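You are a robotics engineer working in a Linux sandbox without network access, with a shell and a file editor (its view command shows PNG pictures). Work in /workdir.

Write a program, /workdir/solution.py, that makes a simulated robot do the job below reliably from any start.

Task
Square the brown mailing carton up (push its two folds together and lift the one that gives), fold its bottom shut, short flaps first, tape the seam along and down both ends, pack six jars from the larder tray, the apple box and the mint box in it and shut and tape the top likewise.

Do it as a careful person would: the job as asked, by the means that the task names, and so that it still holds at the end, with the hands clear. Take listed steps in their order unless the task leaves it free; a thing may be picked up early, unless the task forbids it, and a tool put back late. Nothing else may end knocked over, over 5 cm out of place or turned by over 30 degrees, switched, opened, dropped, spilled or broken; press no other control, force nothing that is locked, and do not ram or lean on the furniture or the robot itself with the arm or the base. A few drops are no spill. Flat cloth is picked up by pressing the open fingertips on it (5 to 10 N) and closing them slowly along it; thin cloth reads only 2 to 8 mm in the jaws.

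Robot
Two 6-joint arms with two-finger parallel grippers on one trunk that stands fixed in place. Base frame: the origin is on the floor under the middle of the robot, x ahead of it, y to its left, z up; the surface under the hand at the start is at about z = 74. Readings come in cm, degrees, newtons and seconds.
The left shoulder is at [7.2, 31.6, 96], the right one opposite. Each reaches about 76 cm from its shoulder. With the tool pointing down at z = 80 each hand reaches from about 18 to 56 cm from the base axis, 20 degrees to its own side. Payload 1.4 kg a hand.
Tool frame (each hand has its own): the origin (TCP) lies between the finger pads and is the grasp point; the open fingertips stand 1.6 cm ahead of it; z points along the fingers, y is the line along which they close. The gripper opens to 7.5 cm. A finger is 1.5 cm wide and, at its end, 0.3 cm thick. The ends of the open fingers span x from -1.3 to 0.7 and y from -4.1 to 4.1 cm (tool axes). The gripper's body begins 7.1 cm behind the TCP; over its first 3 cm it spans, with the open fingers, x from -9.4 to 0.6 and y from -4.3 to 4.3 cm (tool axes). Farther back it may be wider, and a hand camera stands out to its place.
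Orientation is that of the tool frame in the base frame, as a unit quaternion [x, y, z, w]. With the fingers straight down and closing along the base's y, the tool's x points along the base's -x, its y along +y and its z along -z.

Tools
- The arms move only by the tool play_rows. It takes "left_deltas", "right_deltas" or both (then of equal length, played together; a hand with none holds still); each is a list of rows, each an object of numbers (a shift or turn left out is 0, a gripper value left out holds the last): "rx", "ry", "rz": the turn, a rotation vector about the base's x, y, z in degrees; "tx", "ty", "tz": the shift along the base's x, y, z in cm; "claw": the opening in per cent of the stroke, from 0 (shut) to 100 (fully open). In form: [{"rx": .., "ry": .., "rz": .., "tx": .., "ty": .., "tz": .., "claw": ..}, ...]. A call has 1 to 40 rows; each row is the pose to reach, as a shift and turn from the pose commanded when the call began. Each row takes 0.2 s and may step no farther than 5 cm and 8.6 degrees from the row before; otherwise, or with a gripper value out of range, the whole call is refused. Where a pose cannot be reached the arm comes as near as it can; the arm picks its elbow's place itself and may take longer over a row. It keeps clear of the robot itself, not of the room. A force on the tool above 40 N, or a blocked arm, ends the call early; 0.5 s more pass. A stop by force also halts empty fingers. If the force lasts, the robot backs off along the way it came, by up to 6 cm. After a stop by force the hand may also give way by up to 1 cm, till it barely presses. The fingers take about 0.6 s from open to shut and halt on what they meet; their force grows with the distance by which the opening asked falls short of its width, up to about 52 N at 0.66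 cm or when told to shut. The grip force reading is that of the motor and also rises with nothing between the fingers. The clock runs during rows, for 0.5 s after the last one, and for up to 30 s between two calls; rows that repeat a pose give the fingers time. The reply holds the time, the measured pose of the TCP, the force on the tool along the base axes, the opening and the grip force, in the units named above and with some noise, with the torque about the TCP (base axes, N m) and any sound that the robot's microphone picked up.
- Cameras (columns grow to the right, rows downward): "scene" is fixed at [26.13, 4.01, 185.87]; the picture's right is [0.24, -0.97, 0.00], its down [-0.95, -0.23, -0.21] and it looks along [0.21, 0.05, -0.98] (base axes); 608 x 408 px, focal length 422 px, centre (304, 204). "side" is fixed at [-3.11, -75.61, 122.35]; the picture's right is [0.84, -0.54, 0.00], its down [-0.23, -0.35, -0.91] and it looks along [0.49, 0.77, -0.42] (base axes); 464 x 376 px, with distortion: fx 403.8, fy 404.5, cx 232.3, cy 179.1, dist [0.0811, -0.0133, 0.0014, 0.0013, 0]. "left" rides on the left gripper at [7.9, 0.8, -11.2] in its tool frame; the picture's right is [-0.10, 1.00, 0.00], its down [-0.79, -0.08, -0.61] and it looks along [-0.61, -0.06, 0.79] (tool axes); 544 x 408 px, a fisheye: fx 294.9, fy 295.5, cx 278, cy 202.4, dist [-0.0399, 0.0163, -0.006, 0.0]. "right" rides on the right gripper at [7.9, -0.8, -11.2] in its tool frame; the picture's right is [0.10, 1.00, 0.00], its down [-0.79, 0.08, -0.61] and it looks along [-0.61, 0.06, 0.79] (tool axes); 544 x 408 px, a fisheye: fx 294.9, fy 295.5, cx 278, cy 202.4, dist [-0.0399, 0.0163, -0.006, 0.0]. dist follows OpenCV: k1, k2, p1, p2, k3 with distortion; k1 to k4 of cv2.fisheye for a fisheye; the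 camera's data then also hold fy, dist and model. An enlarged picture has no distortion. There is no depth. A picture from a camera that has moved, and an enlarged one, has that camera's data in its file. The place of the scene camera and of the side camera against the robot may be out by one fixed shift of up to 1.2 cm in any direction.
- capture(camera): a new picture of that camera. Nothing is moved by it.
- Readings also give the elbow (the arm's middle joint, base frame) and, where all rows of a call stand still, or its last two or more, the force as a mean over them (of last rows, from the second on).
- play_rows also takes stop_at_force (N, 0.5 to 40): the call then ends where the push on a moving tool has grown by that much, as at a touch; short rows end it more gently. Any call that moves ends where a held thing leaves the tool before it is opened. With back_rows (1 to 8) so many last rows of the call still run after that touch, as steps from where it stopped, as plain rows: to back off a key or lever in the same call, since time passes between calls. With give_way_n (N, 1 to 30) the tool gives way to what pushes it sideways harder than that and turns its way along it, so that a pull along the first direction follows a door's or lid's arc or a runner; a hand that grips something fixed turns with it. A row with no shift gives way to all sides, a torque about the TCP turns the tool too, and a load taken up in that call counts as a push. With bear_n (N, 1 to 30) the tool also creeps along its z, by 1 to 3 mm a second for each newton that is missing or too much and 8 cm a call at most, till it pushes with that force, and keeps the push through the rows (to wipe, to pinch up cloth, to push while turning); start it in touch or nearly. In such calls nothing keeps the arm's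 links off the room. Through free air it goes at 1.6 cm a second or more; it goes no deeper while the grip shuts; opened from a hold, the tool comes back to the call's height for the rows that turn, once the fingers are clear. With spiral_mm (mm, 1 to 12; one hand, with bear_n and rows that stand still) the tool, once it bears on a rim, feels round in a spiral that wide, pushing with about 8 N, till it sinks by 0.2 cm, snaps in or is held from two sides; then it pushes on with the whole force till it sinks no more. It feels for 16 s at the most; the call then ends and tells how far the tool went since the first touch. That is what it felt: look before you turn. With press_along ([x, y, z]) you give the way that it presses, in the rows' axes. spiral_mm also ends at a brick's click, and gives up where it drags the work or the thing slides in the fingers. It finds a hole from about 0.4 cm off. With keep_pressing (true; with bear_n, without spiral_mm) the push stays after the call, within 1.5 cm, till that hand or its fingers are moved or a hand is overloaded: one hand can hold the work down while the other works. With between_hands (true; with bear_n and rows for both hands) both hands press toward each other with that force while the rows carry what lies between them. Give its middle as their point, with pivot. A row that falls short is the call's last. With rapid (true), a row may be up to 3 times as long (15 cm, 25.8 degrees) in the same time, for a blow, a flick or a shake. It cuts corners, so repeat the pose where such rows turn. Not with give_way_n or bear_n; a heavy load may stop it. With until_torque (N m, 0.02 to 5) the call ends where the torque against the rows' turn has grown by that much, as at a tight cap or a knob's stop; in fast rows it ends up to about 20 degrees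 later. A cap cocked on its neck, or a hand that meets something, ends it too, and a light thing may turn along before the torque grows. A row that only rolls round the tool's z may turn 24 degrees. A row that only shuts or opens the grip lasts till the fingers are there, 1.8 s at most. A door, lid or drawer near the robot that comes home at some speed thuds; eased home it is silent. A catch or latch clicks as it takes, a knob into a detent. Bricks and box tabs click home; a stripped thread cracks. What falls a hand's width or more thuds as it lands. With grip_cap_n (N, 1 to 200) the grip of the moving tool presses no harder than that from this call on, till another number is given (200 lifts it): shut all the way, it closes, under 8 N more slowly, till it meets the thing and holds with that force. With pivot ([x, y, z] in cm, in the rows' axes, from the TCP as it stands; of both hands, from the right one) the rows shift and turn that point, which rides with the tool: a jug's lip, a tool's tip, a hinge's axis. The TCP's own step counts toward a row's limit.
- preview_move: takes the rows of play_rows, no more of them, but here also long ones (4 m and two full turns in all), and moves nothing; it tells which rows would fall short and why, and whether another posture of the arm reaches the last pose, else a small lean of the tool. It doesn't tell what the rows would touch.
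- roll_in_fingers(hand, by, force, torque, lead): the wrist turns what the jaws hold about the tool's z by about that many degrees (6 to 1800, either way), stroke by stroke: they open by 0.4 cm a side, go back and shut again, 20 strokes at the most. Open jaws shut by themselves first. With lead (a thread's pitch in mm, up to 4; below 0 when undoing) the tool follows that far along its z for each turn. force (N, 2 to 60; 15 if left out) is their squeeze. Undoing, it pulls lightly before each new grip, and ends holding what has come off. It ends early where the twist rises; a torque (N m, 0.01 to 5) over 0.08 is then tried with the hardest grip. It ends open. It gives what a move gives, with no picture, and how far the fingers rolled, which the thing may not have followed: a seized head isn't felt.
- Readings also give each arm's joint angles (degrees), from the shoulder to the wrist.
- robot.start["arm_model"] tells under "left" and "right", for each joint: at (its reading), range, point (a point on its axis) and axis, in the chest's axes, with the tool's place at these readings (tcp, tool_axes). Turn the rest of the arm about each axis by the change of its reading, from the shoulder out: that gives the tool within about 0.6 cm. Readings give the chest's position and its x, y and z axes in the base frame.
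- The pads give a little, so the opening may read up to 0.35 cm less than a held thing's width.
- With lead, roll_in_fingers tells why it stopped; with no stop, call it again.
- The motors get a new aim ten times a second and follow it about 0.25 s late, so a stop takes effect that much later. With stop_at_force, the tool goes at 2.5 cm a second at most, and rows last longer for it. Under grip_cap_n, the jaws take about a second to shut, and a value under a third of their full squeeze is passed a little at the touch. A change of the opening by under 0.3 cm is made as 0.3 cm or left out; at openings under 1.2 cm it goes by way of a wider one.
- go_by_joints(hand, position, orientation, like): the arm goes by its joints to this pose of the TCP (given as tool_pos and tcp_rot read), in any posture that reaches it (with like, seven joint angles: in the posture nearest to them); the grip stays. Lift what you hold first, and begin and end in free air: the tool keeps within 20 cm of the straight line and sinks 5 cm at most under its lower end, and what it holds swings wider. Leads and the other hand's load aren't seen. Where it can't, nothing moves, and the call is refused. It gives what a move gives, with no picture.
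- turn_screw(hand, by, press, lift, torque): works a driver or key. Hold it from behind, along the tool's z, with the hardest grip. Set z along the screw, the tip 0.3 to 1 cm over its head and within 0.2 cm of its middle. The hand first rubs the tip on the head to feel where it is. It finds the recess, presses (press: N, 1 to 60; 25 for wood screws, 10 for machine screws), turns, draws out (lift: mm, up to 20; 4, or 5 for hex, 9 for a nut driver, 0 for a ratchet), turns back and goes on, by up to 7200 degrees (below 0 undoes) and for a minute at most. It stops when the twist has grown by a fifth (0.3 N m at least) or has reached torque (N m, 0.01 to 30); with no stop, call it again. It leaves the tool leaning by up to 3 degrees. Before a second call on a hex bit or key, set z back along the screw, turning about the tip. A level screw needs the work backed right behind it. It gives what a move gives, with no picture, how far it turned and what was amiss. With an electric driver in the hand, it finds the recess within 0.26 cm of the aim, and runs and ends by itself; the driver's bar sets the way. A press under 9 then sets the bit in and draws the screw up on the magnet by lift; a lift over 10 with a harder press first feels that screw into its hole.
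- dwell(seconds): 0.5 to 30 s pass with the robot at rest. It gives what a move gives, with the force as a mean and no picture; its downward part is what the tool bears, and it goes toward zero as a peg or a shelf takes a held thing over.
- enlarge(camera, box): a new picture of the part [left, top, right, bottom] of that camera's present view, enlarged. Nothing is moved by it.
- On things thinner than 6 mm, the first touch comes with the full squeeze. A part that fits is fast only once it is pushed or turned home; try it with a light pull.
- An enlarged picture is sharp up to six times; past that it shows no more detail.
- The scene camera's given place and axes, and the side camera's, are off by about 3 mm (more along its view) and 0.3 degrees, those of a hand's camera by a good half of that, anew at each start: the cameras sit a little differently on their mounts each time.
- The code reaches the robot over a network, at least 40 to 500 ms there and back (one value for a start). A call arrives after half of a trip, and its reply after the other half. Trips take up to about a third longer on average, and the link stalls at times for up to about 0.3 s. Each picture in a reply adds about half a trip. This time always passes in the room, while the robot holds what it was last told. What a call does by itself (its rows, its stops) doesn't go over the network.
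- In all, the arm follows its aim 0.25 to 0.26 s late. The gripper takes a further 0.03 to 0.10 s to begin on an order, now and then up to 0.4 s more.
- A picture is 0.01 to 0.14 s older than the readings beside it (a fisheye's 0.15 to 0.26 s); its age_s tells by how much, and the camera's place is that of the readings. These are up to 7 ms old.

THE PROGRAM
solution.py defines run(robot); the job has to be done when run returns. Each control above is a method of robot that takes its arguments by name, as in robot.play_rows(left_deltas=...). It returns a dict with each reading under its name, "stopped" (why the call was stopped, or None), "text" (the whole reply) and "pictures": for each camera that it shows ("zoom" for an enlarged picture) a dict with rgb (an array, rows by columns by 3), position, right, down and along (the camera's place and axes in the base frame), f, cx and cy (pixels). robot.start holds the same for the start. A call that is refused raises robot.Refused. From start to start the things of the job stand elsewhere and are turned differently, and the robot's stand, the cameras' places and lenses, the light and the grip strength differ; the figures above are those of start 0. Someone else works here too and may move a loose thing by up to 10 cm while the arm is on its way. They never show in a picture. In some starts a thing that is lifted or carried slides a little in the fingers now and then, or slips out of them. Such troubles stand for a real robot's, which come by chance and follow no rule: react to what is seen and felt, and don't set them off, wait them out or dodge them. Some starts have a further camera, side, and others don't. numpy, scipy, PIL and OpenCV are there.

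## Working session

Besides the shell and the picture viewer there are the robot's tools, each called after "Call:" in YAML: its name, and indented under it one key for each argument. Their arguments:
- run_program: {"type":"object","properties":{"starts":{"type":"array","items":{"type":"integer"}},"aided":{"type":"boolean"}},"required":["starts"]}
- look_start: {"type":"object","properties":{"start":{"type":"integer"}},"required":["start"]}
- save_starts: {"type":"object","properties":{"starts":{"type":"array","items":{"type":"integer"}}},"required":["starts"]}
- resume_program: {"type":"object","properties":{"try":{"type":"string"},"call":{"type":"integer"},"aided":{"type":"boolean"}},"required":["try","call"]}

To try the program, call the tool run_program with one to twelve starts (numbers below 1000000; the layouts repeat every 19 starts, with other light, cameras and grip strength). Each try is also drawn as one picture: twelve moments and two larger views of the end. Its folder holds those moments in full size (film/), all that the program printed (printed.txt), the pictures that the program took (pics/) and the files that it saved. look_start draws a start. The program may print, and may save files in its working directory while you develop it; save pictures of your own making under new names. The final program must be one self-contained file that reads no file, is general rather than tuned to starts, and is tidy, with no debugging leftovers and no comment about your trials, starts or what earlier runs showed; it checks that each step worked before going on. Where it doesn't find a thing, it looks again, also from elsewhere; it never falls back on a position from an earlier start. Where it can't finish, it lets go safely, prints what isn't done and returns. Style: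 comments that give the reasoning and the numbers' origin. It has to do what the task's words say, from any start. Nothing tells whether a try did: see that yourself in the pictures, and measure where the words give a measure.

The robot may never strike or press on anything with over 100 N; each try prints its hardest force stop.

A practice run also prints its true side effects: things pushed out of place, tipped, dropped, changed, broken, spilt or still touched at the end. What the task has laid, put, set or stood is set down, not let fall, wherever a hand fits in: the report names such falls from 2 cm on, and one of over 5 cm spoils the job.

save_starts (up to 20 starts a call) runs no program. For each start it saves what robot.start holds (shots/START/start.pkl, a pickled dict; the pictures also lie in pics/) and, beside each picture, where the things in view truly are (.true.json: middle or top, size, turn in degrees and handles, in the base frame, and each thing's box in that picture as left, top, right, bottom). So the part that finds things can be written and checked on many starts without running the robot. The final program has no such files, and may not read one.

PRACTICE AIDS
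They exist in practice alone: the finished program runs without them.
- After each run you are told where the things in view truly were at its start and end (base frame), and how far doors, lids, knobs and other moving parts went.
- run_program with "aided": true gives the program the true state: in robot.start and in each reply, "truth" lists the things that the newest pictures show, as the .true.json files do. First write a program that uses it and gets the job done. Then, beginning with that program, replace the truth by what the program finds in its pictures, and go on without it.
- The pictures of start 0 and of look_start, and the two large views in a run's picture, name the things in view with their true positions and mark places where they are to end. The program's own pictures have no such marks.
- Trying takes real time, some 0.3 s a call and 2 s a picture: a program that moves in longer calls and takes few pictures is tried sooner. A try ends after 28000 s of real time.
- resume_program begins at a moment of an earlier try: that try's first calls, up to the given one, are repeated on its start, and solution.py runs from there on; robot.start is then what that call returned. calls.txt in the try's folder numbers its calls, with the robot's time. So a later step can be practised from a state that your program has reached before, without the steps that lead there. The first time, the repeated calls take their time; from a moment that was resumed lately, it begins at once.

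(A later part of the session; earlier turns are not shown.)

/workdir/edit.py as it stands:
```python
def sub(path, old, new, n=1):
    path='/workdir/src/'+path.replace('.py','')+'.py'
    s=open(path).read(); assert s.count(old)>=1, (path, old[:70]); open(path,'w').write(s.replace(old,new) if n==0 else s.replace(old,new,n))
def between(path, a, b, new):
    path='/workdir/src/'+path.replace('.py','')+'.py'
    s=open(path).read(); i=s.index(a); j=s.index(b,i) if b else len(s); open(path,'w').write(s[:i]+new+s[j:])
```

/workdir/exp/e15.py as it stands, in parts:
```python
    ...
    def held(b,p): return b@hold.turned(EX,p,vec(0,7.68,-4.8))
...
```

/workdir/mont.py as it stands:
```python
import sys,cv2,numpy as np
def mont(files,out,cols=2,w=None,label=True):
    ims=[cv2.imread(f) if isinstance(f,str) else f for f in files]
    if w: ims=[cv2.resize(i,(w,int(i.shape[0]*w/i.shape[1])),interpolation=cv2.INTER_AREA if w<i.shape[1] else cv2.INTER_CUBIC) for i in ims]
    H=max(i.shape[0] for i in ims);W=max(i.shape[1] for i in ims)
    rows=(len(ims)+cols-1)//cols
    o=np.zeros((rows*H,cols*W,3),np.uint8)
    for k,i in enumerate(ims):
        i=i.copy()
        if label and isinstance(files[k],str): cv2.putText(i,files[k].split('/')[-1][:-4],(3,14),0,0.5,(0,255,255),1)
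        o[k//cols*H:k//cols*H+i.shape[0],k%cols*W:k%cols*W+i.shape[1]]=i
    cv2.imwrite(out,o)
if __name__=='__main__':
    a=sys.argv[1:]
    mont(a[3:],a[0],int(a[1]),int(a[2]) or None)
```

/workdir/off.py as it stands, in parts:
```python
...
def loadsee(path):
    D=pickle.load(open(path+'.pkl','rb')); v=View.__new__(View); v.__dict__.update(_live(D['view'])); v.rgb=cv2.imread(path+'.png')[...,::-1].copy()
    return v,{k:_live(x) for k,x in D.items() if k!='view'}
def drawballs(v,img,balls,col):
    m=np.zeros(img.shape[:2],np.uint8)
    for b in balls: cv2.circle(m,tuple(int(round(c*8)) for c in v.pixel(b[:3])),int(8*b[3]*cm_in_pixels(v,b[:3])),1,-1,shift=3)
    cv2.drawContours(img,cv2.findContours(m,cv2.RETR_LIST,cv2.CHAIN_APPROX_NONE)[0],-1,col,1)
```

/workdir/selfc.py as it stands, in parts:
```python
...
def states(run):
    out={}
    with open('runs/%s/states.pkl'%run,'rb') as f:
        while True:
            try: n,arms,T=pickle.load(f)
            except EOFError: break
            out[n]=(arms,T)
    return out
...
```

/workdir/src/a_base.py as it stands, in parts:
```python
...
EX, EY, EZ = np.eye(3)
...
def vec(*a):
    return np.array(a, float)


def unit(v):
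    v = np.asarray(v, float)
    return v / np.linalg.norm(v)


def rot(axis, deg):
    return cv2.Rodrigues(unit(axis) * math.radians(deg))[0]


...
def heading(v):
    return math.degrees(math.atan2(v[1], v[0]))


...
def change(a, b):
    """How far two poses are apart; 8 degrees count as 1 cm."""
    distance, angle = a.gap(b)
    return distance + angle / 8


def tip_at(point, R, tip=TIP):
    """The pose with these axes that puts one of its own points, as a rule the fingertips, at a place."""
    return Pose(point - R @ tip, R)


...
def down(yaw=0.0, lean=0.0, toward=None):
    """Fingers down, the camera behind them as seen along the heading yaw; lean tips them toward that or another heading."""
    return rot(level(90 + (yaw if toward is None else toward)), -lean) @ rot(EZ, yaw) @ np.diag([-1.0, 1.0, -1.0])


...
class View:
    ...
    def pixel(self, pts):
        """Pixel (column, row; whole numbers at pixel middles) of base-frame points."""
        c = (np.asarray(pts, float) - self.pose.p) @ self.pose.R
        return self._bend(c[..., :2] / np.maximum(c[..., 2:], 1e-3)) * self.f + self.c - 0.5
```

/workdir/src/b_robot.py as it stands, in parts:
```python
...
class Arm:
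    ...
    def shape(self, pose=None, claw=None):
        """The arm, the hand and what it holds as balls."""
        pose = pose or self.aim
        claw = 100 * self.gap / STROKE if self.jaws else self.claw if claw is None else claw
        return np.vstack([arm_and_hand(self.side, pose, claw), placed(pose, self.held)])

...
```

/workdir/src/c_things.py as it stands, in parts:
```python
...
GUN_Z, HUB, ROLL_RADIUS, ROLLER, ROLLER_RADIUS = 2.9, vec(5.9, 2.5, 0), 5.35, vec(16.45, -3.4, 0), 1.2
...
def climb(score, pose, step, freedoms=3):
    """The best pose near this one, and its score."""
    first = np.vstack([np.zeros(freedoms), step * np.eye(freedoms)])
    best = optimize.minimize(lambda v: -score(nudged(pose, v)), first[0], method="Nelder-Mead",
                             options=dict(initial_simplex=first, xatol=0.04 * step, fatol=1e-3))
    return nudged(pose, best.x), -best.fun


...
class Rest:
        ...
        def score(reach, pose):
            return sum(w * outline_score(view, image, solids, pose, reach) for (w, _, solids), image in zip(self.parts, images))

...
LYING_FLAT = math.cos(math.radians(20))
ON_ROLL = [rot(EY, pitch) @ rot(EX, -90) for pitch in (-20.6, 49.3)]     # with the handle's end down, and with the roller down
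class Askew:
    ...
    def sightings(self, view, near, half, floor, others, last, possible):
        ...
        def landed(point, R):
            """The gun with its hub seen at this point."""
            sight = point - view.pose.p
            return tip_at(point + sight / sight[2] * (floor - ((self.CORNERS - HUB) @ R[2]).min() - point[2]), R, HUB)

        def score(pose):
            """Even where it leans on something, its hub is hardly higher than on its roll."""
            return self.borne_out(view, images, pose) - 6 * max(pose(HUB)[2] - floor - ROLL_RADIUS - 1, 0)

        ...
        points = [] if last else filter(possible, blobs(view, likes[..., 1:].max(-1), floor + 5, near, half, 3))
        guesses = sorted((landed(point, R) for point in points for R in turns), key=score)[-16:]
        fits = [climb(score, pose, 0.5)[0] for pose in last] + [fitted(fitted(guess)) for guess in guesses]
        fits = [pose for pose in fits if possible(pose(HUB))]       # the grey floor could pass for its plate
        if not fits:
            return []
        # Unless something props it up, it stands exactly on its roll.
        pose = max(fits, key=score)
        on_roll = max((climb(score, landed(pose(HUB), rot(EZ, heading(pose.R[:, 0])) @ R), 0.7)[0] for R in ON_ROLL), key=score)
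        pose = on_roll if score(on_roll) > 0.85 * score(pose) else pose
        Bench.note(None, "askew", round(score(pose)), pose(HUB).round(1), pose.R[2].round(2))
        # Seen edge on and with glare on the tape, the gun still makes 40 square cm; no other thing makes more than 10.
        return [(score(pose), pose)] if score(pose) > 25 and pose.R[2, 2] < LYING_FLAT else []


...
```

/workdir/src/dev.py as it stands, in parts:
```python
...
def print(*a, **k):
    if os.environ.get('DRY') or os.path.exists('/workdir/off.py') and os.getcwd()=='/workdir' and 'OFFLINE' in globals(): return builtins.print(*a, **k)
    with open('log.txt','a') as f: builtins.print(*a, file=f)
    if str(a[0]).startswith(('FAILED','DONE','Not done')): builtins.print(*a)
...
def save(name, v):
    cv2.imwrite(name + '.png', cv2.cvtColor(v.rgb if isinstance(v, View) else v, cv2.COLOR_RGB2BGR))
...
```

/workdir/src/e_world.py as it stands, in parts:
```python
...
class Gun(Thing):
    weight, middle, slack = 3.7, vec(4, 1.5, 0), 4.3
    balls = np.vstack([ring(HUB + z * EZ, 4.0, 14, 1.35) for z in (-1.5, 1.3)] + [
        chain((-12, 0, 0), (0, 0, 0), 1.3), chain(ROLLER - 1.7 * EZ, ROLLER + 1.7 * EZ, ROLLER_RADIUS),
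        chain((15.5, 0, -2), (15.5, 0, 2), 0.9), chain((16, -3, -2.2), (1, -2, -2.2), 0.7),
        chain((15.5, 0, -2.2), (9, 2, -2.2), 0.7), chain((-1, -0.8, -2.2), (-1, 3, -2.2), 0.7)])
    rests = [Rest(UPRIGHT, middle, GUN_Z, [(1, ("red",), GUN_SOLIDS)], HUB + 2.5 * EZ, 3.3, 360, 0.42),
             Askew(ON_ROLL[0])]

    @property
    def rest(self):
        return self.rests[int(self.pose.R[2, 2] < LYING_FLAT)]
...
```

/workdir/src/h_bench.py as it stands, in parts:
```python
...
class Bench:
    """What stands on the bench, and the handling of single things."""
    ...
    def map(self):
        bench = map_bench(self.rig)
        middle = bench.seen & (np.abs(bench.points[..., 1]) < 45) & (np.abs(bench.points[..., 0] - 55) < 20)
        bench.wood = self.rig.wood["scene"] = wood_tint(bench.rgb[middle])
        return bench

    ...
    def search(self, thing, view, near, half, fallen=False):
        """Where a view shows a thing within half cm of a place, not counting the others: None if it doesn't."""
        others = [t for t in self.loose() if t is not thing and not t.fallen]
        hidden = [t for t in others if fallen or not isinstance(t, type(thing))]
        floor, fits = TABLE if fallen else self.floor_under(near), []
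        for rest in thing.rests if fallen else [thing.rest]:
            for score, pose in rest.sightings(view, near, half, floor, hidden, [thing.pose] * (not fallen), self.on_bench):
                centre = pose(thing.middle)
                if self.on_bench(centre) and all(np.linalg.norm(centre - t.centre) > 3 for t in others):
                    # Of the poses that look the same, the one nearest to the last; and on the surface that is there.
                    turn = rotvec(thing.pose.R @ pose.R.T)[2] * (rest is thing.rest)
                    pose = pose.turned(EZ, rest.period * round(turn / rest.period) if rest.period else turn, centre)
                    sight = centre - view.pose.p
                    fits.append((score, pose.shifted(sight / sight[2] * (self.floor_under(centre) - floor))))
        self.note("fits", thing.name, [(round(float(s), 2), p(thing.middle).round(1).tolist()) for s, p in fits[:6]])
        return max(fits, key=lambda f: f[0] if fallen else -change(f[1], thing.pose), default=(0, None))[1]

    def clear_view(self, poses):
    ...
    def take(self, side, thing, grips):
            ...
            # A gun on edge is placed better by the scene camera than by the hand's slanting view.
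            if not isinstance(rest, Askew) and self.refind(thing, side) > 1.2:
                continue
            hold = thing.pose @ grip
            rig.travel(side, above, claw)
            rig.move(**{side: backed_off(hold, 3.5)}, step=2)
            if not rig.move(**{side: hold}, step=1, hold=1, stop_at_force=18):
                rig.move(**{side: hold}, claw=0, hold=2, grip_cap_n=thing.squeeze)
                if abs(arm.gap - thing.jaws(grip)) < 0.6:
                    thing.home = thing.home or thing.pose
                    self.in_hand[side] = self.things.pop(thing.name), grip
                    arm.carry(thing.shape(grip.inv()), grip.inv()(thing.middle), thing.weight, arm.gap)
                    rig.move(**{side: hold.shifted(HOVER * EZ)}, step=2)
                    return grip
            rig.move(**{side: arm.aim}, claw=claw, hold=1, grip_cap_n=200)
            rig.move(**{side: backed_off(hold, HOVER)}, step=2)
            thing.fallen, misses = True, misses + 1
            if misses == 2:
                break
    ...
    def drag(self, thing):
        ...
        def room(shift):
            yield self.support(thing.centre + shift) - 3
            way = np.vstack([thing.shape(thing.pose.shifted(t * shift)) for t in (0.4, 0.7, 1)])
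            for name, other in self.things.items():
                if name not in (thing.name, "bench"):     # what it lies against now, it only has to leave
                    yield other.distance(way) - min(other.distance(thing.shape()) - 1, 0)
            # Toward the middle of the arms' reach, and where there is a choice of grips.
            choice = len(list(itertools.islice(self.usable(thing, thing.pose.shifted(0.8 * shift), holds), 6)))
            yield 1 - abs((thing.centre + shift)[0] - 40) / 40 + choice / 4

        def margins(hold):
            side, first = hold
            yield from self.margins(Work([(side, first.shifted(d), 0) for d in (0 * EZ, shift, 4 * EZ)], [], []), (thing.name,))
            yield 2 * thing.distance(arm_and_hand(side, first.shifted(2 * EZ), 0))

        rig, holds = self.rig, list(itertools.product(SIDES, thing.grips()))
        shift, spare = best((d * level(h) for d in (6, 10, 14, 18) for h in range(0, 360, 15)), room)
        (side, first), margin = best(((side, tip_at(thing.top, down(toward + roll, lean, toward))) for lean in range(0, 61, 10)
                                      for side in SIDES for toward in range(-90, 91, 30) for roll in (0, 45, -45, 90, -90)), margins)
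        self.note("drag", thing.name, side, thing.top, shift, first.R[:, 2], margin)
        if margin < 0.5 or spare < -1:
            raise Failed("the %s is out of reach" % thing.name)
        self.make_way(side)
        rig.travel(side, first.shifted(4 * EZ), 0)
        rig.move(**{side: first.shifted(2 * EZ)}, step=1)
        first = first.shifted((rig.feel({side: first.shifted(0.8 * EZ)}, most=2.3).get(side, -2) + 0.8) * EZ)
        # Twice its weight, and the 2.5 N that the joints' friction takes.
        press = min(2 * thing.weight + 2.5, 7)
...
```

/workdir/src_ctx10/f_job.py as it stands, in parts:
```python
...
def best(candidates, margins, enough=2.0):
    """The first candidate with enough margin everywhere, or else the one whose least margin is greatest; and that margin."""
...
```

View /workdir/v.png

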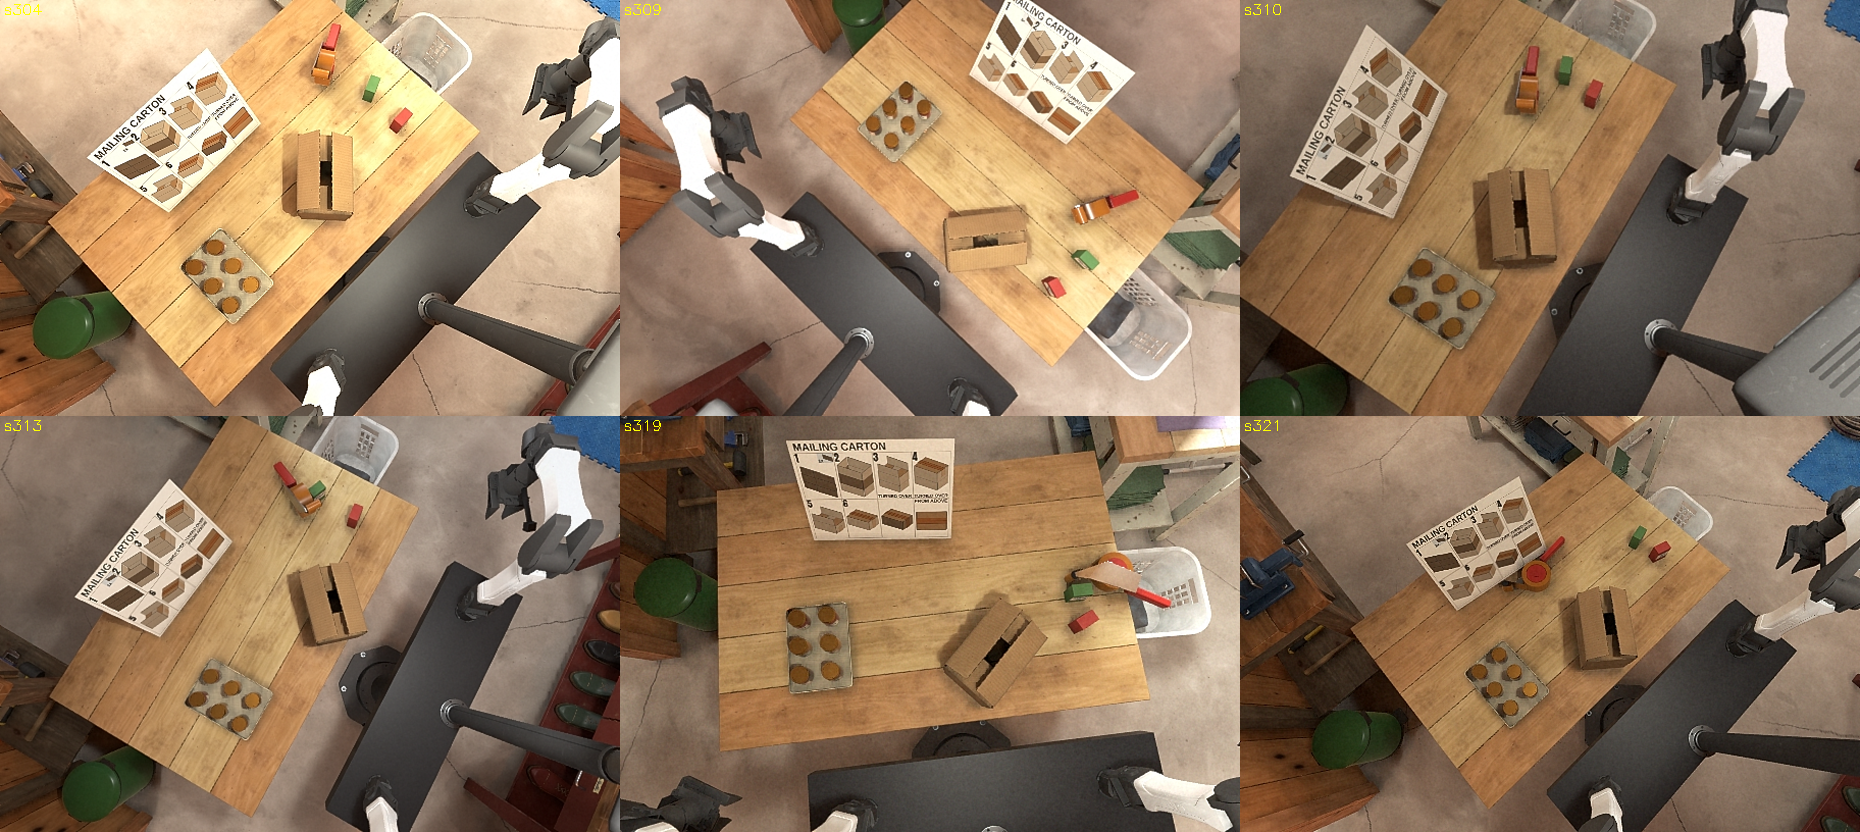

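```bash
cd /workdir && cat /tmp/t8.py | head -60; sed -n 20,64p src/e_world.py; grep -n "def change" -A5 src/a_base.py; ls runs/108_start310 | head -40 | tr '\n' ' '; echo; for s in 309 319; do echo == $s; grep "shift\|drag\|search tape\|MISHAP\|STOPPED" runs/108_start$s/log.txt | cut -c1-190 | head -44; done; sed -n 589,671p src/i_job.py
```

```text
    return hold.shifted(distance * (-hold.R[:, 2] if underhand(hold) else EZ))


def top_grip(yaw, lean):
    """The pads on the upper 1.8 cm of a jar or box; the hand leans toward its camera."""
    return tip_at(vec(0, 0, -0.7), down(yaw, -lean), vec(-0.3, 0, 0.5))


class Thing:
    """A loose thing. Its kind has a shape (balls), a weight (N) that acts at its middle, and its rests, the proper one first.

    home is where it was first taken from; a fallen one has yet to be found, in whatever rest.
    slack is how far it can slide down between the fingers and still be held.
    """
    squeeze, slack = 200, 1.75

    def __init__(self, name, pose=None):
        self.name, self.pose, self.home, self.fallen = name, pose, None, False

    @property
    def centre(self):
        return self.pose(self.middle)

    @property
    def rest(self):
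        return max(self.rests, key=lambda r: r.pose.R[2] @ self.pose.R[2])

    @property
    def top(self):
        """Where fingertips can press on it."""
        return vec(*self.centre[:2], np.max(self.shape()[:, 2:].sum(1)))

    def shape(self, pose=None):
        return placed(pose or self.pose, self.balls)

    def distance(self, balls):
        return Balls(self.shape()).distance(balls)

    def grips(self):
        """By its top while it stands; else across its middle, at a slant that lets the hand stand it up."""
        if self.rest is self.rests[0]:
            return [top_grip(yaw, -lean) for lean in range(0, 71, 10) for yaw in self.yaws]
        return [tip_at(self.middle, down(yaw, s * lean), vec(-0.3, 0, 0.7))
                for lean in (40, 55, 30, 70, 90, 110, 125, 145, 170, 10) for s in (1, -1) for yaw in self.yaws]

105:def change(a, b):
106-    """How far two poses are apart; 8 degrees count as 1 cm."""
107-    distance, angle = a.gap(b)
108-    return distance + angle / 8
109-
110-
calls.txt ck_0.pkl ck_1.pkl ck_2.pkl ck_3.pkl ck_4.pkl ck_5.pkl film film.png find045.pkl find045.png find144.pkl find144.png find167.pkl find167.png find174.pkl find174.png find181.pkl find181.png find201.pkl find201.png find220.pkl find220.png find236.pkl find236.png find257.pkl find257.png find278.pkl find278.png find298.pkl find298.png find304.pkl find304.png find324.pkl find324.png find331.pkl find331.png find338.pkl find338.png find354.pkl 
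== 309
[42] 78s shift tape gun 16 2.49 ('right', array([ 34. , -39.7,  76.9]), array([0., 0., 1.]))
[45] 86s search tape gun  fisheye moved [ 0.5 -0.3] up [0. 0. 1.] | true [ 60.2 -18.1  76.9] yaw -9 tilt 0 err [ 0.8 -0.7  0. ]
  [129] play_rows STOPPED: stopped in row 12 (left hand): the held thing left the tool; the commanded pose is now the
[151] 370s search tape gun  fisheye moved [-0.2 -1. ] up [0. 0. 1.] | true [ 33.1 -41.8  76.9] yaw 70 tilt 0 err [-0.1 -0.5  0. ]
[160] 393s MISHAP dropped
[174] 416s search tape gun F scene moved [21.3 -8.7] up [ 0.4 -0.9  0. ] 
[188] 416s shift tape gun 0 -inf None
[188] 416s drag tape gun right [ 74.47 -26.37  84.69] [-18.   0.   0.] [ 0.66  0.38 -0.64] 2.04
[210] 477s search tape gun F scene moved [-1.8  0. ] up [ 0.4 -0.9  0. ] 
[210] 477s shift tape gun 1 0.68 ('right', array([ 37.6, -47.5,  79.2]), array([ 0.2, -0.6,  0.8]))
[231] 525s search tape gun F scene moved [0.5 4.6] up [0. 0. 1.] | true [ 39.7 -43.   76.9] yaw 159 tilt 0 err [-0.2 -0.7  0. ]
[237] 549s search tape gun  fisheye moved [0.  0.1] up [0. 0. 1.] | true [ 39.7 -43.   76.9] yaw 159 tilt 0 err [-0.1 -0.6  0. ]
[243] 566s MISHAP dropped
[257] 587s search tape gun F scene NONE 
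[260] 600s search tape gun F fisheye NONE 
[262] 604s search tape gun F fisheye NONE 
[264] 608s search tape gun F fisheye NONE 
[267] 614s search tape gun F fisheye NONE 
[269] 618s search tape gun F fisheye NONE 
[272] 624s search tape gun F fisheye NONE 
[274] 629s search tape gun F fisheye NONE 
[277] 638s search tape gun F fisheye NONE 
[279] 642s search tape gun F fisheye NONE 
[279] 642s MISHAP cannot find the tape gun
[290] 652s search tape gun F scene NONE 
[293] 666s search tape gun F fisheye NONE 
[295] 669s search tape gun F fisheye NONE 
[297] 673s search tape gun F fisheye NONE 
[300] 679s search tape gun F fisheye NONE 
[302] 683s search tape gun F fisheye NONE 
[305] 689s search tape gun F fisheye NONE 
[307] 695s search tape gun F fisheye NONE 
[310] 703s search tape gun F fisheye NONE 
[312] 706s search tape gun F fisheye NONE 
[312] 706s MISHAP cannot find the tape gun
[323] 717s search tape gun F scene NONE 
[326] 731s search tape gun F fisheye NONE 
[328] 734s search tape gun F fisheye NONE 
[330] 738s search tape gun F fisheye NONE 
[333] 745s search tape gun F fisheye NONE 
[335] 748s search tape gun F fisheye NONE 
[338] 754s search tape gun F fisheye NONE 
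[340] 760s search tape gun F fisheye NONE 
[343] 768s search tape gun F fisheye NONE 
== 319
[38] 65s shift tape gun 17 2.43 ('right', array([ 34. , -37.7,  76.9]), array([0., 0., 1.]))
[41] 71s search tape gun  fisheye moved [ 0.3 -0.2] up [0. 0. 1.] | true [ 54.9 -16.6  76.9] yaw 4 tilt 0 err [ 0.4 -0.6  0. ]
  [125] play_rows STOPPED: stopped in row 9 (left hand): the held thing left the tool; the commanded pose is now the 
  [126] play_rows STOPPED: stopped in row 2 (left hand): the held thing left the tool; the commanded pose is now the 
[148] 311s search tape gun  fisheye moved [ 0.1 -0.3] up [0. 0. 1.] | true [ 33.3 -39.3  76.9] yaw 70 tilt 0 err [ 0.  -0.2  0. ]
[157] 329s MISHAP dropped
[169] 349s search tape gun F scene moved [ 15.3 -19.5] up [ 0.4 -0.9  0. ] 
[179] 349s shift tape gun 0 -inf None
[179] 349s drag tape gun right [ 66.64 -37.54  84.69] [-5.    8.66  0.  ] [ 0.43 -0.25 -0.87] 3.0
[197] 386s search tape gun F scene moved [  6.8 -12.2] up [ 0.4 -0.9  0. ] 
[197] 386s shift tape gun 0 -inf None
[197] 386s drag tape gun right [ 69.04 -40.64  84.69] [-7.   12.12  0.  ] [ 0.56 -0.32 -0.77] 2.05
[214] 417s search tape gun F scene moved [  5.9 -11. ] up [-0.8 -0.6  0.2] 
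[214] 417s shift tape gun 2 -16.04 ('right', array([ 45.3, -45. ,  79.6]), array([ 0.4, -0.9,  0. ]))
[214] 417s drag tape gun right [ 70.64 -44.15  85.92] [-7.   12.12  0.  ] [ 0.66  0.38 -0.64] 2.81
[234] 464s search tape gun F scene moved [  0.3 -16.6] up [ 0.3 -0.4 -0.9] 
[234] 464s shift tape gun 1 -33.47 ('right', array([ 45.3, -45. ,  79.6]), array([ 0.4, -0.9,  0. ]))
[234] 464s drag tape gun right [ 60.31 -49.53  85.15] [-3.   5.2  0. ] [ 0.3  -0.17 -0.94] 3.53
[254] 501s search tape gun F scene moved [ 3.3 -5.5] up [ 0.2 -0.5 -0.9] 
[254] 501s shift tape gun 1 -33.47 ('right', array([ 45.3, -45. ,  79.6]), array([ 0.4, -0.9,  0. ]))
[254] 501s drag tape gun right [ 60.68 -49.97  84.18] [1.55 5.8  0.  ] [ 0.3  -0.17 -0.94] 3.26
[274] 538s search tape gun F scene moved [-1.6 -5.9] up [ 0.2 -0.5 -0.9] 
[274] 538s shift tape gun 1 -33.47 ('right', array([ 45.3, -45. ,  79.6]), array([ 0.4, -0.9,  0. ]))
[274] 538s drag tape gun right [ 60.64 -50.03  84.14] [1.55 5.8  0.  ] [ 0.3  -0.17 -0.94] 3.34
[294] 575s search tape gun F scene moved [-1.8 -5.5] up [ 0.3 -0.4 -0.9] 
[294] 575s shift tape gun 1 -33.47 ('right', array([ 45.3, -45. ,  79.6]), array([ 0.4, -0.9,  0. ]))
[294] 575s drag tape gun right [ 60.42 -49.69  84.74] [-3.   5.2  0. ] [ 0.3  -0.17 -0.94] 3.54
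[314] 612s search tape gun F scene moved [ 3.4 -5.5] up [ 0.2 -0.5 -0.8] 
[314] 612s shift tape gun 0 -inf None
[314] 612s drag tape gun right [ 60.86 -50.06  84.16] [1.55 5.8  0.  ] [ 0.3  -0.17 -0.94] 2.76
[334] 644s search tape gun F scene moved [-1.9 -5.5] up [ 0.3 -0.4 -0.9] 
[334] 644s shift tape gun 1 -33.47 ('right', array([ 45.3, -45. ,  79.6]), array([ 0.4, -0.9,  0. ]))
[334] 644s drag tape gun right [ 60.38 -49.59  84.77] [-3.   5.2  0. ] [ 0.3  -0.17 -0.94] 3.68
[354] 680s search tape gun F scene moved [ 3.2 -5.5] up [ 0.2 -0.5 -0.9] 
[354] 680s MISHAP the tape gun cannot be laid on its plate
[357] 688s shift tape gun 1 -33.47 ('right', array([ 45.3, -45. ,  79.6]), array([ 0.4, -0.9,  0. ]))
[357] 688s drag tape gun right [ 60.65 -50.02  84.15] [1.55 5.8  0.  ] [ 0.3  -0.17 -0.94] 3.32
[376] 720s search tape gun F scene moved [-1.8 -5.5] up [ 0.3 -0.4 -0.9] 
[376] 720s shift tape gun 1 -33.47 ('right', array([ 45.3, -45. ,  79.6]), array([ 0.4, -0.9,  0. ]))
[376] 720s drag tape gun right [ 60.38 -49.7   84.74] [-3.   5.2  0. ] [ 0.3  -0.17 -0.94] 3.62
[396] 757s search tape gun F scene moved [ 3.2 -5.5] up [ 0.2 -0.5 -0.9] 
[396] 757s shift tape gun 1 -33.47 ('right', array([ 45.3, -45. ,  79.6]), array([ 0.4, -0.9,  0. ]))
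[396] 757s drag tape gun right [ 60.65 -50.03  84.16] [1.55 5.8  0.  ] [ 0.3  -0.17 -0.94] 3.31
[416] 795s search tape gun F scene moved [-1.9 -5.2] up [ 0.3 -0.4 -0.8] 
    def return_gun(self):
        gun = self.things["tape gun"]
        self.bring(gun, gun.home)
        self.clear_view(READY)
        self.refind(gun)
        if change(gun.pose, gun.home) > 3.5:
            raise Failed("the tape gun is not back in its place")

    # ---- the whole

    def steps(self):
        jars = ["jar %d" % k for k in range(1, 7)]
        return [("look the bench over", self.survey), ("find room to work in", self.plan),
                ("move the tape gun aside", lambda: self.bring(self.things["tape gun"], self.parking)),
                ("square the carton up", self.square), ("stand it bottom up", lambda: self.stand(self.standing)),
                ("fold the bottom shut", self.fold), ("tape the bottom", self.tape), ("turn the carton over", self.turn_over),
                *[("pack jar %d" % (k + 1), functools.partial(self.pack, "left", jars, SLOTS[k])) for k in range(6)],
                *[("pack the " + name, functools.partial(self.pack, "right", [name], slot)) for name, slot in zip(BOXES, SLOTS[6:])],
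                ("fold the top shut", self.close_top), ("tape the top", self.tape), ("put the tape gun back", self.return_gun)]

    def recover(self):
        """Takes both hands clear and looks how things stand."""
        if self.parking and not self.carton.taped and max(self.carton.angles) > 60:
            # The flaps spring back, unless the beginning of a strip holds them.
            self.maybe, self.things["carton"] = [self.carton] * (min(self.carton.angles) == 90), self.carton.released()
            if self.maybe:      # a hand that leaves the lid may also take a long flap along
                self.in_work = [FIRST, SECOND]
        for side in reversed(SIDES):
            self.withdraw(side)
        if self.parking is None:
            return
        stiff = self.carton.taped or self.carton.height == ON_BOTTOM
        self.see_carton(self.maybe, self.in_work, () if stiff else LYING_SKEWS if self.carton.lying else STANDING_SKEWS)
        gun = self.things["tape gun"]
        if gun.fallen:
            for box in self.loose(Box):     # it may have hit them as it fell
                box.fallen = True
            self.refind(gun)
        for thing in self.loose():
            # What cannot be found now may lie hidden by the gun; it is looked for again when it is needed.
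            with contextlib.suppress(Failed):
                if thing.fallen:
                    self.refind(thing)
        self.right_gun(gun)

    def persist(self, step, tries=10):
        """Does a step. Each one starts from how things stand, so after a mishap it is simply begun again."""
        for attempt in range(tries):
            try:
                if attempt:
                    self.recover()
                step()
                self.maybe, self.in_work = [], []
                return
            except Failed as mishap:
                self.note("MISHAP", mishap)
                if attempt == tries - 1:
                    raise

    def give_up(self):
        """Lets go of everything, and puts the gun back if that can still be done."""
            self.persist(self.recover, 1)
        gun = self.things.get("tape gun")
        if gun and gun.home:
                self.persist(self.return_gun, 2)
        for side in SIDES:
                self.withdraw(side)


def run(robot):
    job = Job(robot)
    steps = job.steps()
    for k, (name, step) in enumerate(steps):
        try:
            job.persist(step)
        except Exception as reason:     # whatever it was, the hands have to come clear
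            job.give_up()
            print("Not done: %s (%s)." % (", ".join(name for name, _ in steps[k:]), reason))
            return
    print("Done: the carton is packed and taped.")cat: /tmp/t8.py: No such file or directory
```

```bash
cd /workdir && cp -r src src_bak_2000 && cat > /tmp/e1.py <<'E'
import sys; sys.path.insert(0,'/workdir')
from edit import *
# 1. the handle's thickness
sub('e_world','''    slack is how far it can slide down between the fingers and still be held.
    """
    squeeze, slack = 200, 1.75

    def __init__(self, name, pose=None):
        self.name, self.pose, self.home, self.fallen = name, pose, None, False
''','''    slack is how far it can slide down between the fingers and still be held, bulge how much thicker it may read in them.
    missed are the poses at which it was believed to be when the fingers shut on air.
    """
    squeeze, slack, bulge = 200, 1.75, 0.6

    def __init__(self, name, pose=None):
        self.name, self.pose, self.home, self.fallen, self.missed = name, pose, None, False, []
''')
sub('e_world','''    @property
    def top(self):
        """Where fingertips can press on it."""
''','''    def top(self, way):
        """Where fingertips can press on it to draw it this way."""
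''')
sub('e_world','''    weight, middle, slack = 3.7, vec(4, 1.5, 0), 4.3
''','''    weight, middle, slack = 3.7, vec(4, 1.5, 0), 4.3
    bulge = 1.8       # the handle is 2.2 by 3.2 cm, and 3.9 across its corners
''')
sub('e_world','''    @property
    def top(self):
        return self.pose(HUB) + (GUN_Z * abs(self.pose.R[2, 2]) + ROLL_RADIUS * np.linalg.norm(self.pose.R[2, :2])) * EZ

    def jaws(self, grip):
        return 5.2 if grip.p[0] > 0 else 2.2
''','''    def top(self, way):
        """Fingertips slide off the very top of a standing roll, so they go up to 35 degrees behind it."""
        axis = self.pose.R[:, 2]
        if abs(axis[2]) < 0.3:
            return self.pose(HUB) + ROLL_RADIUS * unit(np.cross(axis, np.cross(EZ - 0.7 * way, axis)))
        return self.pose(HUB) + (GUN_Z * abs(axis[2]) + ROLL_RADIUS * np.linalg.norm(axis[:2])) * EZ

    def jaws(self, grip):
        return 5.2 if grip.p[0] > 0 else 3.2 if abs(grip.R[2, 1]) > 0.7 else 2.2
''')
sub('h_bench','''                if abs(arm.gap - thing.jaws(grip)) < 0.6:
                    thing.home = thing.home or thing.pose
''','''                thing.missed += [thing.pose] * (arm.gap < 0.2)
                if -0.6 < arm.gap - thing.jaws(grip) < thing.bulge:
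                    thing.home, thing.missed = thing.home or thing.pose, []
''')
sub('h_bench','''        return max(fits, key=lambda f: f[0] if fallen else -change(f[1], thing.pose), default=(0, None))[1]
''','''        if fallen:      # from above, a gun on its roll looks much the same with its handle up as with it down
            fits = [(score * 0.5 ** sum(change(pose, p) < 5 for p in thing.missed if isinstance(thing, Gun)), pose) for score, pose in fits]
        return max(fits, key=lambda f: f[0] if fallen else -change(f[1], thing.pose), default=(0, None))[1]
''')
sub('h_bench','''            # Toward the middle of the arms' reach''','''            if isinstance(thing, Gun):      # on edge it may go over, which should be onto its plate
                yield 1.5 - 5 * unit(shift) @ thing.pose.R[:, 2]
            # Toward the middle of the arms' reach''')
sub('h_bench','''        (side, first), margin = best(((side, tip_at(thing.top, down(''','''        top = thing.top(unit(shift))
        (side, first), margin = best(((side, tip_at(top, down(''')
sub('h_bench','''thing.name, side, thing.top, shift''','''thing.name, side, top, shift''')
sub('c_things','''        on_roll = max((climb(score, landed(pose(HUB), rot(EZ, heading(pose.R[:, 0])) @ R), 0.7)[0] for R in ON_ROLL), key=score)
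        pose = on_roll if score(on_roll) > 0.85 * score(pose) else pose
        Bench.note(None, "askew", round(score(pose)), pose(HUB).round(1), pose.R[2].round(2))
        # Seen edge on and with glare on the tape, the gun still makes 40 square cm; no other thing makes more than 10.
        return [(score(pose), pose)] if score(pose) > 25 and pose.R[2, 2] < LYING_FLAT else []
''','''        on_roll = [max((climb(score, landed(pose(HUB), rot(EZ, heading(pose.R[:, 0]) + turn) @ R), 0.7)[0]
                        for turn in (-20, 0, 20)), key=score) for R in ON_ROLL]
        found = sorted([(0.85 * score(pose), pose)] + [(score(p), p) for p in on_roll], key=lambda f: -f[0])
        Bench.note(None, "askew", [(round(s), p(HUB).round(1).tolist(), p.R[2].round(2).tolist()) for s, p in found])
        # Seen edge on and with glare on the tape, the gun still makes 40 square cm; no other thing makes more than 10.
        return [f for f in found if score(f[1]) > 25 and max(f[1].R[2, 2], found[0][1].R[2, 2]) < LYING_FLAT]
''')
E
python3 /tmp/e1.py; grep -n "\.top\b" src/*.py; cat off.py | head -40; grep -n "find%03d" -B12 -A8 src/dev.py
```

```text
src/h_bench.py:284:        top = thing.top(unit(shift))
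import glob,pickle
OFFLINE=1
for f in sorted(glob.glob('/workdir/src/[a-z]_*.py'))+['/workdir/src/dev.py']: exec(open(f).read())
np.set_printoptions(precision=2, suppress=True, linewidth=200)
def mkview(d):
    v=View.__new__(View); v.__dict__.update(d); v.pose=Pose(*d['pose']); return v
def save(name, v):
    cv2.imwrite(name, cv2.cvtColor(v.rgb if isinstance(v, View) else v, cv2.COLOR_RGB2BGR))
def loadpic(path):
    import json
    d=json.load(open(path+'.json')); d['rgb']=cv2.cvtColor(cv2.imread(path+'.png'),cv2.COLOR_BGR2RGB); return View(d)
def ortho(v,z,x0,x1,y0,y1,res):
    X,Y=np.meshgrid(np.arange(x1,x0,-res),np.arange(y1,y0,-res),indexing='ij')
    P=np.stack([X,Y,np.full_like(X,z)],-1)
    px=v.pixel(P).astype(np.float32)
    ok=(((P-v.pose.p)@v.pose.R)[...,2]>1)&(px[...,0]>=0)&(px[...,1]>=0)&(px[...,0]<v.rgb.shape[1]-1)&(px[...,1]<v.rgb.shape[0]-1)
    return cv2.remap(v.rgb,px[...,0],px[...,1],cv2.INTER_LINEAR)*ok[...,None].astype(np.uint8),ok
def mkbench(d):
    b=BenchMap.__new__(BenchMap); b.__dict__.update(d); b.pose=Pose(*d['pose']); b.points=grid(Pose((0,0,TABLE)),b.XS,b.YS,b.RES); return b
def benches():
    import json
    for f in sorted(glob.glob('/workdir/runs/005*/data.pkl'))+sorted(glob.glob('/workdir/runs/004*/data.pkl')):
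        s=int(f.split('start')[1].split('/')[0]); D=pickle.load(open(f,'rb'))
        b=mkbench(D['map']) if 'map' in D else BenchMap([mkview(t) for t in D['tiles']])
        yield s,b,json.load(open(f'/workdir/shots/{s%19}/pics/000_scene.true.json'))['things']
def loadsee(path):
    D=pickle.load(open(path+'.pkl','rb')); v=View.__new__(View); v.__dict__.update(_live(D['view'])); v.rgb=cv2.imread(path+'.png')[...,::-1].copy()
    return v,{k:_live(x) for k,x in D.items() if k!='view'}
def drawballs(v,img,balls,col):
    m=np.zeros(img.shape[:2],np.uint8)
    for b in balls: cv2.circle(m,tuple(int(round(c*8)) for c in v.pixel(b[:3])),int(8*b[3]*cm_in_pixels(v,b[:3])),1,-1,shift=3)
    cv2.drawContours(img,cv2.findContours(m,cv2.RETR_LIST,cv2.CHAIN_APPROX_NONE)[0],-1,col,1)
211-    if AIDED[0]:
212-        t,ang,bad=ttube(c,None,self.off)
213-        if t is not None: o='| err %s %.0f A %s sk %.0f bad %.1f'%((c.middle-t.middle)[:2].round(1),wrap(heading(c.pose.R[:,0])-heading(t.pose.R[:,0])),[None if a is None else round(a) for a in ang],t.skew,bad)
214-    _note(self,'C %s%s at (%.1f %.1f %.0f) moved %s %.0f s %.0f/%.2f A %s sk %.0f'%('L' if c.lying else 'SU'[c.height==ON_BOTTOM],'T'*c.taped,*c.middle[:2],heading(c.pose.R[:,0]),d.round(1),wrap(heading(c.pose.R[:,0])-heading(g.pose.R[:,0])),fit.score,fit.share,[round(a) for a in c.angles],c.skew),o)
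215-Bench.note=_note2; Bench.off=np.zeros(3)
216-def tthing(job,thing,near):
217-    n='red tape gun' if isinstance(thing,Gun) else 'jar' if isinstance(thing,Jar) else thing.name
218-    return min(truth(n),key=lambda t:np.linalg.norm(t['centre']+job.off-near),default=None)
219-_search=Bench.search
220-def _search2(self,thing,view,near,half,fallen=False):
221-    r=_search(self,thing,view,near,half,fallen); mid=vec(2.33,1.62,0) if isinstance(thing,Gun) else thing.middle
222-    t=tthing(self,thing,(r or thing.pose)(mid)) if AIDED[0] else None
223:    dump('find%03d'%NCALL[0],view,name=thing.name,near=near,half=half,things=self.things,true=t,off=self.off,corner=self.corner)
224-    _note(self,'search',thing.name,'F'*fallen,view.model or 'scene','NONE' if r is None else 'moved %s up %s'%((r(mid)-thing.pose(mid))[:2].round(1),r.R[2].round(1)),'' if t is None else '| true %s yaw %.0f tilt %s'%(np.round(t['centre']+self.off,1),t['yaw'],t.get('tilt'))+('' if r is None else ' err %s'%(r(mid)-t['centre']-self.off).round(1)))
225-    return r
226-Bench.search=_search2
227-_fhg=gun_sits_right
228-def gun_sits_right(view,gun):
229-    dump('held%03d'%NCALL[0],view,gun=gun); return _fhg(view,gun)
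230-_pack=Job.pack
231-def _pack2(self,side,names,slot):
```

```bash
cd /workdir && cat > t9.py <<'E'
exec(open('selfc.py').read().split("if __name__")[0])
import time, multiprocessing as mp
from mont import mont
cases=[('310',324,340),('310',354,355),('310',257,257),('310',768,768),('310',201,201),('304',286,286),('304',175,None),('313',208,None),('309',257,None),('319',234,None),('321',174,None)]
import glob,re
for s in ('314','322'):
    for l in open(f'runs/108_start{s}/log.txt'):
        m=re.match(r'\[(\d+)\].*search tape gun F',l)
        if m: cases.append((s,int(m.group(1)),int(m.group(1))+2))
def f(c):
    s,k,kt=c; run='108_start'+s
    v,D=loadsee(f'runs/{run}/find{k:03d}')
    b=Bench.__new__(Bench); b.things=D['things']; b.corner=D['corner']; g=b.things['tape gun']; g.missed=[]
    out=[]
    Bench.note=lambda self,*a: out.append(a) if a[0]=='askew' else None
    t=time.time(); r=_search(b,g,v,D['near'],D['half'],True); t=time.time()-t
    S=states(run); T=[x for kk in range(k,k+18) if kk in S for x in S[kk][1] if 'gun' in x['name']][:1]
    img=v.rgb.copy()
    if r is not None:
        drawballs(v,img,g.shape(r),(0,255,255)); c=v.pixel(r(HUB)).astype(int)
        img=np.pad(img,((170,170),(170,170),(0,0)))[c[1]:c[1]+340,c[0]:c[0]+340]
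    else: img=cv2.resize(img,(340,340))
    save(f'/tmp/g{s}_{k}.png',img)
    return s,k,round(t,1),out,None if r is None else r(vec(-6.5,0,0)).round(1),T and (T[0]['centre'],T[0]['handles'])
with mp.Pool(4) as p: R=p.map(f,cases)
for r in R: print(*r)
mont([f'/tmp/g{s}_{k}.png' for s,k,_ in cases],'v.png',6,300)
E
nproc; time python3 t9.py
```

```text
2
310 324 5.9 [('askew', [(83, [50.5, -26.3, 79.3], [0.35, -0.94, 0.0]), (80, [51.3, -28.0, 79.4], [-0.76, -0.65, 0.0]), (74, [50.7, -26.1, 79.5], [0.27, -0.96, -0.05])])] [ 56.3 -37.4  77.3] ([52.4, -30.2, 82.7], [[54.1, -34.9, 90.8]])
310 354 5.0 [('askew', [(68, [50.5, -26.2, 79.3], [0.35, -0.94, 0.0]), (61, [51.2, -25.7, 79.7], [0.35, -0.92, -0.18]), (47, [51.3, -27.9, 79.4], [-0.76, -0.65, 0.0])])] [ 56.6 -37.1  77.3] ([52.4, -30.2, 82.7], [[54.1, -34.9, 90.8]])
310 257 4.4 [('askew', [(86, [32.9, -57.0, 79.4], [-0.76, -0.65, 0.0]), (65, [29.8, -57.1, 79.7], [0.08, -0.98, 0.18]), (51, [30.5, -56.1, 79.3], [0.35, -0.94, 0.0])])] [ 39.1 -57.2  90.4] ([35.2, -57.9, 82.7], [[40.1, -58.1, 90.8]])
310 768 3.5 [('askew', [(90, [46.2, -30.8, 79.4], [-0.76, -0.65, 0.0]), (80, [44.5, -29.8, 79.4], [-0.1, -0.99, -0.04]), (62, [44.6, -30.0, 79.3], [0.35, -0.94, 0.0])])] [ 51.9 -33.3  90.4] ([48.5, -32.2, 82.7], [[53.0, -34.1, 90.8]])
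310 201 2.9 [('askew', [(42, [50.2, -38.2, 76.6], [0.01, -0.02, -1.0]), (-45, [51.8, -38.1, 79.3], [0.35, -0.94, 0.0]), (-88, [51.4, -38.7, 79.4], [-0.76, -0.65, 0.0])])] [ 46.1 -50.1  76.5] ([49.3, -42.2, 76.7], [[46.7, -51.4, 76.1]])
304 286 4.2 [('askew', [(43, [46.3, -32.3, 79.6], [-0.74, -0.66, 0.12]), (31, [46.3, -32.1, 79.4], [-0.76, -0.65, 0.0]), (-44, [45.4, -31.3, 79.3], [0.35, -0.94, 0.0])])] [ 44.4 -26.1  90.5] ([44.9, -30.2, 82.7], [[44.1, -25.4, 90.8]])
304 175 3.6 [('askew', [(62, [70.6, -33.8, 79.3], [0.35, -0.94, 0.0]), (54, [70.6, -33.8, 79.4], [0.35, -0.94, -0.01]), (4, [70.9, -34.6, 79.4], [-0.76, -0.65, 0.0])])] [ 77.3 -44.4  77.3] ([71.8, -36.5, 78.9], [[76.7, -44.4, 77.2]])
313 208 4.7 [('askew', [(39, [71.0, -40.6, 79.3], [0.35, -0.94, 0.0]), (34, [70.8, -40.9, 79.5], [0.35, -0.93, 0.06]), (4, [71.0, -40.1, 79.4], [-0.76, -0.65, 0.0])])] [ 81.8 -47.   77.3] ([74.3, -42.0, 78.9], [[82.3, -46.9, 77.2]])
309 257 3.3 [('askew', [(0, [78.1, -102.6, 79.3], [0.35, -0.94, 0.0]), (0, [-2.0, -38.8, 79.4], [-0.76, -0.65, 0.0]), (-21, [36.8, -42.5, 78.1], [-0.18, -0.31, -0.94])])] None []
319 234 4.1 [('askew', [(34, [60.3, -49.5, 79.9], [0.3, -0.43, -0.85]), (0, [90.3, -88.3, 79.3], [0.35, -0.94, 0.0]), (-37, [59.8, -54.1, 79.4], [-0.76, -0.65, 0.0])])] [ 69.4 -41.1  77.3] ([64.6, -39.1, 76.7], [[59.4, -47.1, 76.0]])
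321 174 5.4 [('askew', [(128, [72.5, -3.6, 77.0], [-0.02, -0.03, 1.0]), (53, [73.3, -3.7, 79.4], [-0.76, -0.65, 0.0]), (45, [73.9, -3.2, 79.3], [0.35, -0.94, 0.0])])] [ 76.5 -15.5  76.9] []
314 180 5.0 [('askew', [(58, [62.2, -40.8, 79.3], [0.35, -0.94, 0.0]), (50, [62.1, -40.7, 79.6], [0.36, -0.93, 0.02]), (16, [62.1, -40.4, 79.4], [-0.76, -0.65, 0.0])])] [ 67.9 -51.9  77.3] ([65.0, -44.1, 78.9], [[69.2, -52.4, 77.2]])
314 209 5.3 [('askew', [(105, [39.2, -35.4, 77.1], [0.01, 0.03, 1.0]), (9, [39.1, -30.6, 79.3], [0.35, -0.94, 0.0]), (-8, [41.2, -36.8, 79.4], [-0.76, -0.65, 0.0])])] [ 51.4 -32.2  76.9] ([43.8, -34.3, 76.9], [[53.0, -32.1, 76.9]])
314 496 4.7 [('askew', [(73, [55.1, -16.2, 79.3], [0.35, -0.94, 0.0]), (72, [55.3, -17.7, 79.4], [-0.76, -0.65, 0.0]), (72, [55.5, -16.2, 79.6], [0.16, -0.98, -0.1])])] [ 56.6 -28.6  77.3] ([56.8, -20.7, 82.7], [[57.5, -25.6, 90.8]])
314 510 4.5 [('askew', [(73, [55.1, -16.0, 79.3], [0.35, -0.94, 0.0]), (72, [55.2, -16.7, 79.4], [-0.76, -0.65, 0.0]), (72, [55.6, -16.3, 79.6], [0.18, -0.98, -0.12])])] [ 56.3 -28.5  77.3] ([56.8, -20.7, 82.7], [[57.5, -25.6, 90.8]])
314 526 5.2 [('askew', [(73, [55.2, -16.8, 79.4], [-0.76, -0.65, 0.0]), (73, [54.9, -16.1, 79.3], [0.35, -0.94, 0.0]), (72, [55.5, -16.2, 79.6], [0.16, -0.98, -0.1])])] [ 56.1 -22.9  90.4] ([56.8, -20.7, 82.7], [[57.5, -25.6, 90.8]])
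322 175 5.6 [('askew', [(56, [68.0, -35.2, 79.3], [0.35, -0.94, 0.0]), (47, [68.1, -35.1, 79.4], [0.34, -0.94, -0.01]), (-1, [68.1, -35.2, 79.4], [-0.76, -0.65, 0.0])])] [ 75.7 -45.   77.3] ([69.9, -37.7, 78.9], [[75.7, -45.1, 77.2]])
322 209 2.9 [('askew', [(65, [60.6, -36.3, 76.7], [0.06, -0.03, -1.0]), (-39, [54.5, -33.7, 79.3], [0.35, -0.94, 0.0]), (-45, [58.9, -27.4, 79.4], [-0.76, -0.65, 0.0])])] [ 52.5 -46.   76.1] ([56.9, -38.4, 76.8], [[51.0, -45.8, 76.1]])
322 229 2.1 [('askew', [(94, [56.8, -47.4, 76.7], [0.04, -0.04, -1.0]), (12, [51.5, -44.0, 79.3], [0.35, -0.94, 0.0]), (-43, [50.1, -53.4, 79.4], [-0.76, -0.65, 0.0])])] [ 47.8 -56.2  76.3] ([53.2, -49.2, 76.7], [[46.6, -56.0, 76.1]])
322 250 5.5 [('askew', [(74, [26.9, -43.3, 79.4], [-0.76, -0.65, 0.0]), (38, [25.0, -43.7, 79.3], [0.35, -0.94, 0.0]), (31, [23.7, -45.1, 80.0], [0.36, -0.82, 0.44])])] [ 32.4 -40.4  90.4] ([28.0, -42.2, 82.7], [[32.3, -39.8, 90.8]])
322 266 4.5 [('askew', [(74, [27.1, -43.3, 79.4], [-0.76, -0.65, 0.0]), (38, [25.2, -43.5, 79.3], [0.35, -0.94, 0.0]), (33, [24.0, -44.7, 79.8], [0.36, -0.87, 0.35])])] [ 32.5 -40.4  90.4] ([28.0, -42.2, 82.7], [[32.3, -39.9, 90.8]])
322 284 6.7 [('askew', [(76, [27.1, -43.3, 79.4], [-0.76, -0.65, 0.0]), (39, [25.4, -43.7, 79.3], [0.35, -0.94, 0.0]), (34, [23.7, -44.6, 80.2], [0.38, -0.86, 0.35])])] [ 32.5 -40.4  90.4] ([28.0, -42.3, 82.7], [[32.4, -40.0, 90.8]])
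322 314 4.5 [('askew', [(73, [27.0, -43.4, 79.4], [-0.76, -0.65, 0.0]), (39, [25.4, -43.6, 79.3], [0.35, -0.94, 0.0]), (33, [24.0, -44.8, 79.9], [0.36, -0.86, 0.37])])] [ 32.5 -40.6  90.4] ([28.0, -42.3, 82.7], [[32.4, -40.0, 90.8]])
322 332 5.3 [('askew', [(74, [27.1, -43.5, 79.4], [-0.76, -0.65, 0.0]), (39, [25.3, -43.7, 79.3], [0.35, -0.94, 0.0]), (34, [24.0, -44.8, 79.8], [0.36, -0.89, 0.29])])] [ 32.6 -40.7  90.4] ([28.0, -42.4, 82.7], [[32.4, -40.2, 90.8]])
322 361 3.9 [('askew', [(81, [33.5, -40.4, 79.3], [0.35, -0.94, 0.0]), (71, [33.4, -40.2, 79.7], [0.37, -0.93, 0.03]), (-3, [32.2, -41.6, 79.4], [-0.76, -0.65, 0.0])])] [ 44.6 -34.6  77.3] ([36.3, -38.3, 78.9], [[44.5, -33.8, 77.2]])
322 380 3.9 [('askew', [(97, [40.5, -33.6, 77.0], [0.01, 0.01, 1.0]), (-14, [41.0, -33.2, 79.3], [0.35, -0.94, 0.0]), (-22, [39.4, -33.7, 79.4], [-0.76, -0.65, 0.0])])] [ 49.7 -24.9  76.9] ([42.6, -30.4, 76.9], [[49.6, -23.9, 76.9]])
322 670 5.1 [('askew', [(97, [52.0, -22.9, 79.4], [-0.76, -0.65, 0.0]), (87, [51.9, -22.3, 79.4], [-0.09, -1.0, -0.03]), (72, [51.6, -22.0, 79.3], [0.35, -0.94, 0.0])])] [ 53.5 -29.   90.4] ([52.0, -24.4, 82.7], [[53.2, -29.2, 90.8]])
real	0m33.168s
user	1m3.915s
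sys	0m0.971s
```

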